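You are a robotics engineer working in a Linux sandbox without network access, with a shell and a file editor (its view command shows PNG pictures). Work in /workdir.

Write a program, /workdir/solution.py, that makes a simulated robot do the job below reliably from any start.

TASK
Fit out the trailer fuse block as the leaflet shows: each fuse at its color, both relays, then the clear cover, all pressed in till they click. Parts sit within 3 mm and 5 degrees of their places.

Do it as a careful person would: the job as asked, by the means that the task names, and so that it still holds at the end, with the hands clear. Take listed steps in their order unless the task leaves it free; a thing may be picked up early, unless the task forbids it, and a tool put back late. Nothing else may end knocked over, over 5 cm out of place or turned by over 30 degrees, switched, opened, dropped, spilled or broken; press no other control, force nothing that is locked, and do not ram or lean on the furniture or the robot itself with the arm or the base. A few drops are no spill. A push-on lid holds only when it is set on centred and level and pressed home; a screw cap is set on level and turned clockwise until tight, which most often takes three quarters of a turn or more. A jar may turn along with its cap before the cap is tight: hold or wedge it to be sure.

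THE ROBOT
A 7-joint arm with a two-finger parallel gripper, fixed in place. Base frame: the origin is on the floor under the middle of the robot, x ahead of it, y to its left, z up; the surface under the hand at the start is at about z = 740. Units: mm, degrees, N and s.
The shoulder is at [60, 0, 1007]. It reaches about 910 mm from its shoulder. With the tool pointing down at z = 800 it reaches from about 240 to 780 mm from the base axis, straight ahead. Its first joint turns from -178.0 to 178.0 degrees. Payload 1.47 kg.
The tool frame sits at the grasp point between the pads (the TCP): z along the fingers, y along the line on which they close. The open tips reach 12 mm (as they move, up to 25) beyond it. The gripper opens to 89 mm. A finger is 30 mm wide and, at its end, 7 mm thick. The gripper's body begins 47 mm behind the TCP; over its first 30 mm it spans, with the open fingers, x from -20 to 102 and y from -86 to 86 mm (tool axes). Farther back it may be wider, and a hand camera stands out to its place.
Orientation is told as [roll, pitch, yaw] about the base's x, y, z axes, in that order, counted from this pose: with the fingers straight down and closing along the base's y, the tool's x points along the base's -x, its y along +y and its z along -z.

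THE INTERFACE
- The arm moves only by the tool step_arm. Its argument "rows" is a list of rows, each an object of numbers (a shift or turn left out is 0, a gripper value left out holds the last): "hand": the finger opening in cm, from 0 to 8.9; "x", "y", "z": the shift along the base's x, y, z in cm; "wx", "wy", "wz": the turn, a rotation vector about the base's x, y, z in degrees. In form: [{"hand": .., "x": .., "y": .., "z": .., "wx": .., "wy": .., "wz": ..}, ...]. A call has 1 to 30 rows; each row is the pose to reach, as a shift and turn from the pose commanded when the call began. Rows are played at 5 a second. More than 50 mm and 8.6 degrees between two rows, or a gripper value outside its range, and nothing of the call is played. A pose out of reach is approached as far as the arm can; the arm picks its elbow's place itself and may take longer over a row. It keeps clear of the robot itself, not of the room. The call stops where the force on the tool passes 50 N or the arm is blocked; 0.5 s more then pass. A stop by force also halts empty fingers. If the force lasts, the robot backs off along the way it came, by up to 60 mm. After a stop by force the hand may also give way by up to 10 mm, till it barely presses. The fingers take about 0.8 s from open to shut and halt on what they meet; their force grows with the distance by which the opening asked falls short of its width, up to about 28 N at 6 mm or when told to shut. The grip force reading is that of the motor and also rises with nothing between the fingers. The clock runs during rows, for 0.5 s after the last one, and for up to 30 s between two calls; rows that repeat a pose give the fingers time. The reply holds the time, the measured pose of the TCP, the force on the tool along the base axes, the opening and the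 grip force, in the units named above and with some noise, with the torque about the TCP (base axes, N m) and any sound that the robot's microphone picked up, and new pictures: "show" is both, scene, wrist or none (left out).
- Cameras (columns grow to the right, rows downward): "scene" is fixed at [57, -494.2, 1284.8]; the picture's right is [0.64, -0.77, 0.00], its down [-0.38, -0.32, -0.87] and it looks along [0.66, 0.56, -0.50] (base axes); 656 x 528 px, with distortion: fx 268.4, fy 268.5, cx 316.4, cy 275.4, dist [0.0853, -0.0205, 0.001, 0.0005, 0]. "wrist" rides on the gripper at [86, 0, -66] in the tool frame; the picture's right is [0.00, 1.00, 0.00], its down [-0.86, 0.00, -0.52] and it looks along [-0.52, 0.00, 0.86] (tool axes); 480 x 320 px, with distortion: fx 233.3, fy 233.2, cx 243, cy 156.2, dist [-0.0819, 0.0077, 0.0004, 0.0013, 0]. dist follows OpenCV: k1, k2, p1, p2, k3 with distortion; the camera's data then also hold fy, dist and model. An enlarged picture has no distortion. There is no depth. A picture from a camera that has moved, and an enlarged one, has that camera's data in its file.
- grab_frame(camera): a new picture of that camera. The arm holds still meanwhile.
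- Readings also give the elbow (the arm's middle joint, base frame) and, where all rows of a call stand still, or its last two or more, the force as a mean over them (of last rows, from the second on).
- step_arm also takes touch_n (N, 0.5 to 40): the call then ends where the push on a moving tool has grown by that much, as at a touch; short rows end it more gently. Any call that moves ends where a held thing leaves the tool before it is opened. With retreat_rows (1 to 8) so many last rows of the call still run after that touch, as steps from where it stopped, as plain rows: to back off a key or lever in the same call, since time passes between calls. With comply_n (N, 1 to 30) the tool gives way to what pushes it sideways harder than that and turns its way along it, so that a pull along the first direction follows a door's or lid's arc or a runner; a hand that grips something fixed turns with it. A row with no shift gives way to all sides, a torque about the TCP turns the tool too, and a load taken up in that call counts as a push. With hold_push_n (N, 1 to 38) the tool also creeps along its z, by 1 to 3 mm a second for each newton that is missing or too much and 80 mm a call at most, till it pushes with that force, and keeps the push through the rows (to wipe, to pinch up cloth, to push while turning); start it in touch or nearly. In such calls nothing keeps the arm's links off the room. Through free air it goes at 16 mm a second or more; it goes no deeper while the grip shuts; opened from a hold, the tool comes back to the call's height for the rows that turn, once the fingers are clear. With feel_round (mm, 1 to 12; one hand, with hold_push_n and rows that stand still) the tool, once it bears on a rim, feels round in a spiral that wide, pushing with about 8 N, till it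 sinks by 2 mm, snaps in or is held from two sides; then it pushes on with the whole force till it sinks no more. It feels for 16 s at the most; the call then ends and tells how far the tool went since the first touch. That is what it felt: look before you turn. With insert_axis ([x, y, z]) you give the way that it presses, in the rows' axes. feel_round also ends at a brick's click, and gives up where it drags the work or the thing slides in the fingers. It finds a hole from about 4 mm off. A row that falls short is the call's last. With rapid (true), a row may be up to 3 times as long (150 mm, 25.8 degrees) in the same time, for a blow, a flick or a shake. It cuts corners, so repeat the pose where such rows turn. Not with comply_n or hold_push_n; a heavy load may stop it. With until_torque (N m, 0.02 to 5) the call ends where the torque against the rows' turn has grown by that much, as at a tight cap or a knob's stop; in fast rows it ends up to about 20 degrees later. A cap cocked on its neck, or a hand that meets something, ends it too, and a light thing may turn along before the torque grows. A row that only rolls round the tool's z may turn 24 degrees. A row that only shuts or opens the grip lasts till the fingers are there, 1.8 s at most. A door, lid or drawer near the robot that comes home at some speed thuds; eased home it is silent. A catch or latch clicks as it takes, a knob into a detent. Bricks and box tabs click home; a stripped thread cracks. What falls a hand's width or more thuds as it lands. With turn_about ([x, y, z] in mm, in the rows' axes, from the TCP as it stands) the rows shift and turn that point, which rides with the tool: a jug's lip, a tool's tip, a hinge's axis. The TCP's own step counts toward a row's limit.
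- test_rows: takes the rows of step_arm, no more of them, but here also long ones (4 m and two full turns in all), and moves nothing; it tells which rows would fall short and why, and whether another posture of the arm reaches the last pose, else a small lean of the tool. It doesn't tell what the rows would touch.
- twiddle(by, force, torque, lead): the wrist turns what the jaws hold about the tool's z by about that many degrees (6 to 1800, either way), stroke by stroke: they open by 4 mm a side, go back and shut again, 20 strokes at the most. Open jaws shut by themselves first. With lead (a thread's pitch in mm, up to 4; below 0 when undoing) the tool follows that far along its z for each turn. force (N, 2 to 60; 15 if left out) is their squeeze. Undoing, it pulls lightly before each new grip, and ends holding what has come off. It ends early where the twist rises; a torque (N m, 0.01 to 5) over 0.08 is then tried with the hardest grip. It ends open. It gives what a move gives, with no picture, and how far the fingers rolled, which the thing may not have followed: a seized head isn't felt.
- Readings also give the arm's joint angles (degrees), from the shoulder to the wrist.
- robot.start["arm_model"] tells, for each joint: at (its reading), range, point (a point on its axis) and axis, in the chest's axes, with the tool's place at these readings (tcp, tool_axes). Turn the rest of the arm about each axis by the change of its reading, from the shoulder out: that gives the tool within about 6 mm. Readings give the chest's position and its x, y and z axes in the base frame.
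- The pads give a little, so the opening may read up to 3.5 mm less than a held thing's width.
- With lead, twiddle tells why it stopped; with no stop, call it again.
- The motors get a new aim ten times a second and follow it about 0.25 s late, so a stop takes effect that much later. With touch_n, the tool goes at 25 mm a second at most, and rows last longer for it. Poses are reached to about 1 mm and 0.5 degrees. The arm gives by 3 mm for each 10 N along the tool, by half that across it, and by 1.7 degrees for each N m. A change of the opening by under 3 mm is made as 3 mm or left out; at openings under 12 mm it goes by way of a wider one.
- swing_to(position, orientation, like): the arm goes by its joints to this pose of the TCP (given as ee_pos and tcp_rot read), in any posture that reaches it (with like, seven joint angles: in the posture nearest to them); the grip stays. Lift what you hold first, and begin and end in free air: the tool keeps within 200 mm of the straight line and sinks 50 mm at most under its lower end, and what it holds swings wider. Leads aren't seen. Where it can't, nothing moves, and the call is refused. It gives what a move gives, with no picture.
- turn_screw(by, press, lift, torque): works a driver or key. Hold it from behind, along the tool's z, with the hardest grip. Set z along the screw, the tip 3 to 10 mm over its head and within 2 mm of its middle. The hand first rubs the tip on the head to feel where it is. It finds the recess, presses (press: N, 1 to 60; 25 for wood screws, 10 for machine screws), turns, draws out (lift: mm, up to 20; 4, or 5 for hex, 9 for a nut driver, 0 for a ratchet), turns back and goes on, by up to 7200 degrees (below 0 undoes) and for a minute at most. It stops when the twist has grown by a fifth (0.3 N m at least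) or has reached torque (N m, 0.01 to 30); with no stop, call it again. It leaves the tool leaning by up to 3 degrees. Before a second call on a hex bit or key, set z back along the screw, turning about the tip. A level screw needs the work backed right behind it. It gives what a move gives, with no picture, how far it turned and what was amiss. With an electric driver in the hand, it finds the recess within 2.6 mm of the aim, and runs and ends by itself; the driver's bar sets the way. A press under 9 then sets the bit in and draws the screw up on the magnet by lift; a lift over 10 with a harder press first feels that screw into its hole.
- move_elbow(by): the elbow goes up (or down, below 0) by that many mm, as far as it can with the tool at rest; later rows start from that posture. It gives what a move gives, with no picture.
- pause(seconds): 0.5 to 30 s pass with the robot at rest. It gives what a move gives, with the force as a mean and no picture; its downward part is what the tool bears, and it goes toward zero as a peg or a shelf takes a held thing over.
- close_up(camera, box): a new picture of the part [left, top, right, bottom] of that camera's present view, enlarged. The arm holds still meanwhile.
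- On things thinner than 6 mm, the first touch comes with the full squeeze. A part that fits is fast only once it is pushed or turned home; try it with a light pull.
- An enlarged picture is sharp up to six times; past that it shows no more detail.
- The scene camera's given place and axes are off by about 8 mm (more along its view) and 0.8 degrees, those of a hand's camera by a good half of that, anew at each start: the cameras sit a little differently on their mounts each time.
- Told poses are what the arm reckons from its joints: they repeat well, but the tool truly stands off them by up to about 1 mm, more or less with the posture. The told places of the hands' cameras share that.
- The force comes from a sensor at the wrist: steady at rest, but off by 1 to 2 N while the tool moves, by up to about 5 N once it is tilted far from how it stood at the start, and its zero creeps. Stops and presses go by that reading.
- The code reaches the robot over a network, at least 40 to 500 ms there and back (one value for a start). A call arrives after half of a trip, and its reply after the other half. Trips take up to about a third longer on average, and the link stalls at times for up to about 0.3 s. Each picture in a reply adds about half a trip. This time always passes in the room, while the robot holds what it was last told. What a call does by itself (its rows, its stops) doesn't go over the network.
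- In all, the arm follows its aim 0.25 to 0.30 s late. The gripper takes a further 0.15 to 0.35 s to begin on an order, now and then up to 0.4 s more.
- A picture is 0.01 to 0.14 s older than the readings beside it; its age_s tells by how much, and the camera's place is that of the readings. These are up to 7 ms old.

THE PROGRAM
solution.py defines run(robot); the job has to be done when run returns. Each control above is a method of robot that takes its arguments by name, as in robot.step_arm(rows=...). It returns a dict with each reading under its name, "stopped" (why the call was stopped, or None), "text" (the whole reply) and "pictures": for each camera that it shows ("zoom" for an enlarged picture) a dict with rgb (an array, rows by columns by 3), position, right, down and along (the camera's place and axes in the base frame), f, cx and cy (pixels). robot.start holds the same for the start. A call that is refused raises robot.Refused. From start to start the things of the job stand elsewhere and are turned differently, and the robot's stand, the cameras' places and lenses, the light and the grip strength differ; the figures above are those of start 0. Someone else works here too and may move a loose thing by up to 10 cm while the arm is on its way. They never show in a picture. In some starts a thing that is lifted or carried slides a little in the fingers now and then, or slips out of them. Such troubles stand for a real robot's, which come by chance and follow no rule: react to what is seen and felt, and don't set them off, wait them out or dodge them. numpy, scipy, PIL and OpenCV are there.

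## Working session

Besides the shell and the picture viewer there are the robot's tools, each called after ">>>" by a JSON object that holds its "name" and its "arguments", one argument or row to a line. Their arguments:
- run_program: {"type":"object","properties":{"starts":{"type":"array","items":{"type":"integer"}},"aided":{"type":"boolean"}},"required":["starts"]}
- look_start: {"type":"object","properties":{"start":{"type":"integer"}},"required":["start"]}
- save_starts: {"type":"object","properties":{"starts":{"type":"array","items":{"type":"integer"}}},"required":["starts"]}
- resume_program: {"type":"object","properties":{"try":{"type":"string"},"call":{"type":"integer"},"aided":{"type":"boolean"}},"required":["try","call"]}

Start 0 reads:
time: 0.0
ee_pos: [415.8, 203.6, 1020.3]
tcp_rot: [0.0, 0.0, 0.2]
contact_force: [0.0, 0.0, 0.0]
wrist_torque: [0.0, 0.0, 0.0]
grip_width: 89.0
finger_force: 0.0
joint angles: [64.9, -15.6, -31.4, 121.8, -8.5, 71.8, -143.0]
elbow: [69.9, -44.0, 1300.9]
chest position: [-0.1, -0.0, 1006.9]
chest axes: [[1.0, 0.0004, 0.0], [-0.0004, 1.0, 0.0], [0.0, 0.0, 1.0]]
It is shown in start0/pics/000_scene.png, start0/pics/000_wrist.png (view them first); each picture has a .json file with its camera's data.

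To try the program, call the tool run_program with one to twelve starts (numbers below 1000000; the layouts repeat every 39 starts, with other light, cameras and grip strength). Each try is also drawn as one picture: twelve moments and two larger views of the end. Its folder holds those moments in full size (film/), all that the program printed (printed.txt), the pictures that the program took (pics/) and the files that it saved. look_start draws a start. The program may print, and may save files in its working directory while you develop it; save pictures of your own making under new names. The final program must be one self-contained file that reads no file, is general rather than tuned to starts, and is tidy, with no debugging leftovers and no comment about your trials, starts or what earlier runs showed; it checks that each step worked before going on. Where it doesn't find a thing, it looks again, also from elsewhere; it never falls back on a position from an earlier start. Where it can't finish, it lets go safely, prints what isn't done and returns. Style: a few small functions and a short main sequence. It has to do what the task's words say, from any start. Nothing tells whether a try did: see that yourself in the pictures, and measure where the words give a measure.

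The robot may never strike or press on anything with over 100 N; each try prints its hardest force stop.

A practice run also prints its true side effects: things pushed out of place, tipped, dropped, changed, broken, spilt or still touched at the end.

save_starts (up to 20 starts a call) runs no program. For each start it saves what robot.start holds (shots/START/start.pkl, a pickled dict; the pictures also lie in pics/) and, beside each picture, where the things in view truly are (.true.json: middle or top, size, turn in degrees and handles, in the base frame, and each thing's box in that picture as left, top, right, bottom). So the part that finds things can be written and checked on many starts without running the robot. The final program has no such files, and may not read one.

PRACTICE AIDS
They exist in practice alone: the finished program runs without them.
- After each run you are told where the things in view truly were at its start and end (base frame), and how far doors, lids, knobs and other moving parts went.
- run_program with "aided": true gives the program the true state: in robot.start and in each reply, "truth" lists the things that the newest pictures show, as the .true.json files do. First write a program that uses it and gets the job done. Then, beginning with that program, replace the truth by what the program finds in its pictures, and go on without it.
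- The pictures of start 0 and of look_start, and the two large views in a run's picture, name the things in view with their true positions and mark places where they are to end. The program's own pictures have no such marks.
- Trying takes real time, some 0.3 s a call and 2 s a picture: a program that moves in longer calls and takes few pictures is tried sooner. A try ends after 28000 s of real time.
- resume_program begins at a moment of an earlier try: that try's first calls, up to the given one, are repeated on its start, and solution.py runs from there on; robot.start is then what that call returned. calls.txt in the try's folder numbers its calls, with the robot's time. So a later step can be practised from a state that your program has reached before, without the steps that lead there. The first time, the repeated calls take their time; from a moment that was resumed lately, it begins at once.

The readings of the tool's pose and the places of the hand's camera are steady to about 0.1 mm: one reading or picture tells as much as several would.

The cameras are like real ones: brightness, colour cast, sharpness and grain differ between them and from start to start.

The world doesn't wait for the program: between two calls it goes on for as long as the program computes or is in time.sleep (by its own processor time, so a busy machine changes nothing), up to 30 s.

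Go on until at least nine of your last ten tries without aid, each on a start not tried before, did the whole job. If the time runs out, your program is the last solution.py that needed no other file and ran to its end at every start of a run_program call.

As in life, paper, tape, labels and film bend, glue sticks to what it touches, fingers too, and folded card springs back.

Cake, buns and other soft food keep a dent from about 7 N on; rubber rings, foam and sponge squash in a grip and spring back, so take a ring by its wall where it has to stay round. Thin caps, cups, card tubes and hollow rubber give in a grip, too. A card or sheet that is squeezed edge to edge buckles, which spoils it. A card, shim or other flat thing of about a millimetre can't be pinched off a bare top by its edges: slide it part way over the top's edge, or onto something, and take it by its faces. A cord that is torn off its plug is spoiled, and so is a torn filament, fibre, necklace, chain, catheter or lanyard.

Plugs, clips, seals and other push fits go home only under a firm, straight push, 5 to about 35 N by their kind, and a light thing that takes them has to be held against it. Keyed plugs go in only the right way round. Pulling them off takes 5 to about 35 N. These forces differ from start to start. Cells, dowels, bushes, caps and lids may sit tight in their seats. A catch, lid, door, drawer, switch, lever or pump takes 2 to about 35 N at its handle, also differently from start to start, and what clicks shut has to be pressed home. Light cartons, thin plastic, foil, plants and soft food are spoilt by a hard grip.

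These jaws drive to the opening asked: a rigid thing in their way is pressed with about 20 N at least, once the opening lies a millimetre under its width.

```bash
cd /workdir; ls -laR . | head -50; cat start0/pics/*.json; nproc; python3 -c "import cv2, scipy, numpy; print(cv2.__version__, scipy.__version__, numpy.__version__)"
```

```text
.:
total 16
drwxr-xr-x  4 agent agent 4096 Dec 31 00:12 .
drwxr-xr-x 22 root  root  4096 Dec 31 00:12 ..
drwxr-xr-x  2 agent agent 4096 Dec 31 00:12 pics
drwxr-xr-x  3 agent agent 4096 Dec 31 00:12 start0

./pics:
total 8
drwxr-xr-x 2 agent agent 4096 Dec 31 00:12 .
drwxr-xr-x 4 agent agent 4096 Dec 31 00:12 ..

./start0:
total 12
drwxr-xr-x 3 agent agent 4096 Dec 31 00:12 .
drwxr-xr-x 4 agent agent 4096 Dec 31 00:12 ..
drwxr-xr-x 2 agent agent 4096 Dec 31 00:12 pics

./start0/pics:
total 628
drwxr-xr-x 2 agent agent   4096 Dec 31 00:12 .
drwxr-xr-x 3 agent agent   4096 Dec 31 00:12 ..
-rw-r--r-- 1 agent agent    270 Jan  1  1970 000_scene.json
-rw-r--r-- 1 agent agent 427027 Jan  1  1970 000_scene.png
-rw-r--r-- 1 agent agent    273 Jan  1  1970 000_wrist.json
-rw-r--r-- 1 agent agent 195910 Jan  1  1970 000_wrist.png
{"position": [57.0, -494.2, 1284.8], "right": [0.6417, -0.767, 0.0], "down": [-0.3825, -0.32, -0.8668], "along": [0.6648, 0.5562, -0.4987], "f": 268.4, "cx": 316.4, "cy": 275.4, "fy": 268.5, "dist": [0.0853, -0.0205, 0.001, 0.0005, 0], "model": "radial", "age_s": 0.118}{"position": [329.3, 203.7, 1086.9], "right": [-0.0024, 1.0, -0.0017], "down": [0.8549, 0.0029, 0.5188], "along": [0.5188, -0.0003, -0.8549], "f": 233.3, "cx": 243.0, "cy": 156.2, "fy": 233.2, "dist": [-0.0819, 0.0077, 0.0004, 0.0013, 0], "model": "radial", "age_s": 0.097}2
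4.12.0 1.16.1 2.3.5
```

View /workdir/start0/pics/000_scene.png

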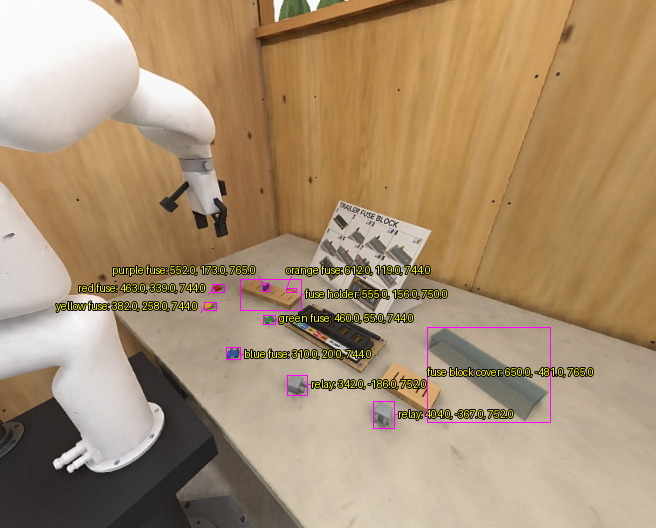

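View /workdir/start0/pics/000_wrist.png

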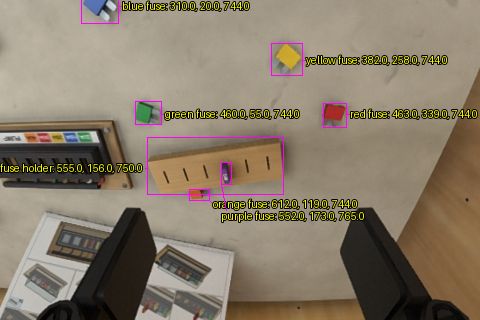

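>>> {"name": "save_starts", "arguments": {
  "starts": [0,1,2,3,4,5,6,7,8,9,10,11,12,13,14,15,16,17,18,19]
}}

```text
shots/0: start.pkl, pics/000_scene.true.json, pics/000_wrist.true.json
shots/1: start.pkl, pics/000_scene.true.json, pics/000_wrist.true.json
shots/2: start.pkl, pics/000_scene.true.json, pics/000_wrist.true.json
shots/3: start.pkl, pics/000_scene.true.json, pics/000_wrist.true.json
shots/4: start.pkl, pics/000_scene.true.json, pics/000_wrist.true.json
shots/5: start.pkl, pics/000_scene.true.json, pics/000_wrist.true.json
shots/6: start.pkl, pics/000_scene.true.json, pics/000_wrist.true.json
shots/7: start.pkl, pics/000_scene.true.json, pics/000_wrist.true.json
shots/8: start.pkl, pics/000_scene.true.json, pics/000_wrist.true.json
shots/9: start.pkl, pics/000_scene.true.json, pics/000_wrist.true.json
shots/10: start.pkl, pics/000_scene.true.json, pics/000_wrist.true.json
shots/11: start.pkl, pics/000_scene.true.json, pics/000_wrist.true.json
shots/12: start.pkl, pics/000_scene.true.json, pics/000_wrist.true.json
shots/13: start.pkl, pics/000_scene.true.json, pics/000_wrist.true.json
shots/14: start.pkl, pics/000_scene.true.json, pics/000_wrist.true.json
shots/15: start.pkl, pics/000_scene.true.json, pics/000_wrist.true.json
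shots/16: start.pkl, pics/000_scene.true.json, pics/000_wrist.true.json
shots/17: start.pkl, pics/000_scene.true.json, pics/000_wrist.true.json
shots/18: start.pkl, pics/000_scene.true.json, pics/000_wrist.true.json
shots/19: start.pkl, pics/000_scene.true.json, pics/000_wrist.true.json
```

>>> {"name": "look_start", "arguments": {
  "start": 1
}}

```text
time: 0.0
ee_pos: [449.0, -289.0, 1036.3]
tcp_rot: [0.0, 0.0, 0.1]
contact_force: [0.0, 0.0, 0.0]
wrist_torque: [0.0, 0.0, 0.0]
grip_width: 88.8
finger_force: 0.0
joint angles: [-34.1, 1.0, -2.5, 104.3, 0.1, 74.7, 143.2]
elbow: [105.9, -34.0, 1299.0]
chest position: [0.0, 0.2, 1007.2]
chest axes: [[1.0, 0.0004, 0.0], [-0.0004, 1.0, 0.0], [0.0, 0.0, 1.0]]
pictures: runs/002_start1/pics/000_scene.png, runs/002_start1/pics/000_wrist.png
```

```bash
cd /workdir; ls; ls shots/0 shots/0/pics; cat shots/0/pics/000_scene.true.json; echo; python3 -c "
import pickle
d=pickle.load(open('shots/0/start.pkl','rb'))
for k,v in d.items():
    if k=='pictures':
        for kk,vv in v.items(): print(kk,{a:(b if a!='rgb' else b.shape) for a,b in vv.items()})
    else: print(k,v)
"
```

```text
pics
runs
shots
start0
shots/0:
pics
start.pkl

shots/0/pics:
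000_scene.json
000_scene.png
000_scene.true.json
000_wrist.json
000_wrist.png
000_wrist.true.json
{"time_s": 0.0, "things": [{"name": "red fuse", "centre": [463.0, 339.0, 744.0], "size": [9.0, 29.0, 34.0], "yaw": -7.0, "tilt": 90, "foot_top_z": [740.0, 749.0], "box": [212, 284, 224, 292]}, {"name": "yellow fuse", "centre": [382.0, 258.0, 744.0], "size": [9.0, 29.0, 34.0], "yaw": -37.0, "tilt": 90, "foot_top_z": [740.0, 749.0], "box": [204, 302, 216, 310]}, {"name": "green fuse", "centre": [460.0, 55.0, 744.0], "size": [9.0, 29.0, 34.0], "yaw": 67.0, "tilt": 90, "foot_top_z": [740.0, 749.0], "box": [263, 315, 275, 324]}, {"name": "orange fuse", "centre": [612.0, 119.0, 744.0], "size": [9.0, 29.0, 34.0], "yaw": 119.0, "tilt": 90, "foot_top_z": [740.0, 749.0], "box": [286, 288, 296, 292]}, {"name": "blue fuse", "centre": [310.0, 20.0, 744.0], "size": [9.0, 29.0, 34.0], "yaw": 44.0, "tilt": 90, "foot_top_z": [740.0, 749.0], "box": [226, 347, 240, 359]}, {"name": "relay", "centre": [342.0, -186.0, 752.0], "size": [24.0, 30.0, 38.0], "yaw": -71.0, "tilt": 90, "foot_top_z": [740.0, 764.0], "box": [287, 375, 307, 395]}, {"name": "relay", "centre": [404.0, -367.0, 752.0], "size": [24.0, 30.0, 38.0], "yaw": -171.0, "tilt": 90, "foot_top_z": [740.0, 764.0], "box": [373, 401, 394, 428]}, {"name": "fuse block cover", "centre": [650.0, -481.0, 765.0], "size": [227.0, 59.0, 51.0], "yaw": 73.0, "tilt": 0, "foot_top_z": [740.0, 791.0], "box": [427, 327, 550, 422]}, {"name": "purple fuse", "centre": [552.0, 173.0, 765.0], "size": [9.0, 29.0, 34.0], "yaw": -81.0, "tilt": 0, "foot_top_z": [747.0, 782.0], "box": [262, 283, 269, 291]}, {"name": "fuse holder", "centre": [555.0, 156.0, 750.0], "size": [220.0, 70.0, 20.0], "yaw": -81.0, "tilt": 0, "foot_top_z": [740.0, 760.0], "box": [240, 279,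 301, 310]}]}
stopped None
text time: 0.0
ee_pos: [415.8, 203.6, 1020.3]
tcp_rot: [0.0, 0.0, 0.2]
contact_force: [0.0, 0.0, 0.0]
wrist_torque: [0.0, 0.0, 0.0]
grip_width: 89.0
finger_force: 0.0
joint angles: [64.9, -15.6, -31.4, 121.8, -8.5, 71.8, -143.0]
elbow: [69.9, -44.0, 1300.9]
chest position: [-0.1, -0.0, 1006.9]
chest axes: [[1.0, 0.0004, 0.0], [-0.0004, 1.0, 0.0], [0.0, 0.0, 1.0]]
time 0.0
ee_pos [415.8, 203.6, 1020.3]
tcp_rot [0.0, 0.0, 0.2]
contact_force [0.0, 0.0, 0.0]
wrist_torque [0.0, 0.0, 0.0]
grip_width 89.0
finger_force 0.0
joint angles [64.9, -15.6, -31.4, 121.8, -8.5, 71.8, -143.0]
elbow [69.9, -44.0, 1300.9]
chest position [-0.1, -0.0, 1006.9]
chest axes [[1.0, 0.0004, 0.0], [-0.0004, 1.0, 0.0], [0.0, 0.0, 1.0]]
scene {'position': array([  57. , -494.2, 1284.8]), 'right': array([ 0.6417, -0.767 ,  0.    ]), 'down': array([-0.3825, -0.32  , -0.8668]), 'along': array([ 0.6648,  0.5562, -0.4987]), 'f': 268.4, 'cx': 316.4, 'cy': 275.4, 'fy': 268.5, 'dist': array([ 0.0853, -0.0205,  0.001 ,  0.0005,  0.    ]), 'model': 'radial', 'age_s': 0.118, 'rgb': (528, 656, 3)}
wrist {'position': array([ 329.3,  203.7, 1086.9]), 'right': array([-0.0024,  1.    , -0.0017]), 'down': array([0.8549, 0.0029, 0.5188]), 'along': array([ 5.188e-01, -3.000e-04, -8.549e-01]), 'f': 233.3, 'cx': 243.0, 'cy': 156.2, 'fy': 233.2, 'dist': array([-0.0819,  0.0077,  0.0004,  0.0013,  0.    ]), 'model': 'radial', 'age_s': 0.097, 'rgb': (320, 480, 3)}
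arm_model {'at': [64.87, -15.61, -31.38, 121.76, -8.54, 71.83, -143.03], 'range': [[-175.0, 175.0], [-116.0, 118.0], [-175.0, 175.0], [-3.0, 181.0], [-175.0, 175.0], [-95.0, 178.0], [-175.0, 175.0]], 'point': [[60.0, 0.0, 0.0], [60.0, 0.0, 0.0], [26.5, -71.4, 282.2], [69.6, -43.9, 294.3], [355.1, 157.7, 260.3], [355.1, 157.7, 260.3], [415.8, 203.5, 163.3]], 'axis': [[0.0, 0.0, 1.0], [-0.9053, 0.4247, 0.0], [-0.1142, -0.2435, 0.9631], [-0.56, 0.8166, 0.1401], [0.7578, 0.5732, -0.3117], [-0.6035, 0.7974, -0.0011], [0.0007, -0.0008, -1.0]], 'slides': [False, False, False, False, False, False, False], 'tcp': [415.9, 203.4, 13.5], 'tool_axes': [[-1.0, -0.0026, -0.0007], [-0.0026, 1.0, -0.0008], [0.0007, -0.0008, -1.0]]}
```

View /workdir/runs/002_start1/pics/000_scene.png

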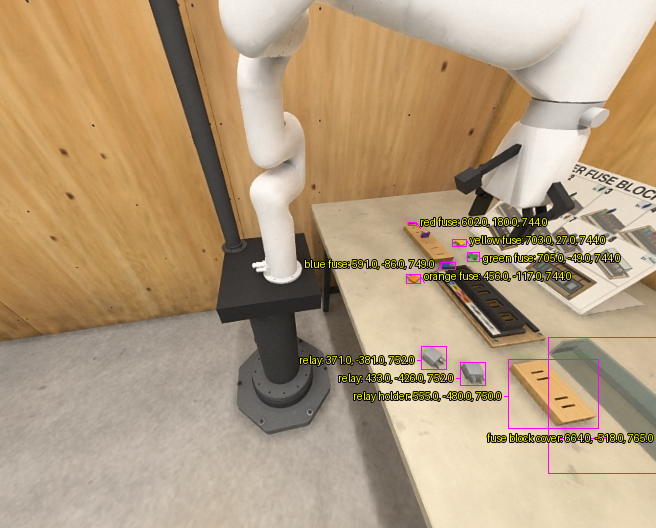

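View /workdir/runs/002_start1/pics/000_wrist.png

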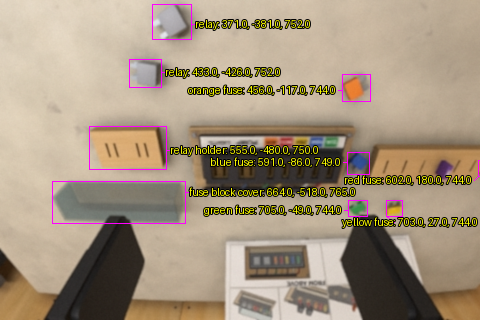

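>>> {"name": "save_starts", "arguments": {
  "starts": [20,21,22,23,24,25,26,27,28,29,30,31,32,33,34,35,36,37,38]
}}

```text
shots/20: start.pkl, pics/000_scene.true.json, pics/000_wrist.true.json
shots/21: start.pkl, pics/000_scene.true.json, pics/000_wrist.true.json
shots/22: start.pkl, pics/000_scene.true.json, pics/000_wrist.true.json
shots/23: start.pkl, pics/000_scene.true.json, pics/000_wrist.true.json
shots/24: start.pkl, pics/000_scene.true.json, pics/000_wrist.true.json
shots/25: start.pkl, pics/000_scene.true.json, pics/000_wrist.true.json
shots/26: start.pkl, pics/000_scene.true.json, pics/000_wrist.true.json
shots/27: start.pkl, pics/000_scene.true.json, pics/000_wrist.true.json
shots/28: start.pkl, pics/000_scene.true.json, pics/000_wrist.true.json
shots/29: start.pkl, pics/000_scene.true.json, pics/000_wrist.true.json
shots/30: start.pkl, pics/000_scene.true.json, pics/000_wrist.true.json
shots/31: start.pkl, pics/000_scene.true.json, pics/000_wrist.true.json
shots/32: start.pkl, pics/000_scene.true.json, pics/000_wrist.true.json
shots/33: start.pkl, pics/000_scene.true.json, pics/000_wrist.true.json
shots/34: start.pkl, pics/000_scene.true.json, pics/000_wrist.true.json
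shots/35: start.pkl, pics/000_scene.true.json, pics/000_wrist.true.json
shots/36: start.pkl, pics/000_scene.true.json, pics/000_wrist.true.json
shots/37: start.pkl, pics/000_scene.true.json, pics/000_wrist.true.json
shots/38: start.pkl, pics/000_scene.true.json, pics/000_wrist.true.json
```

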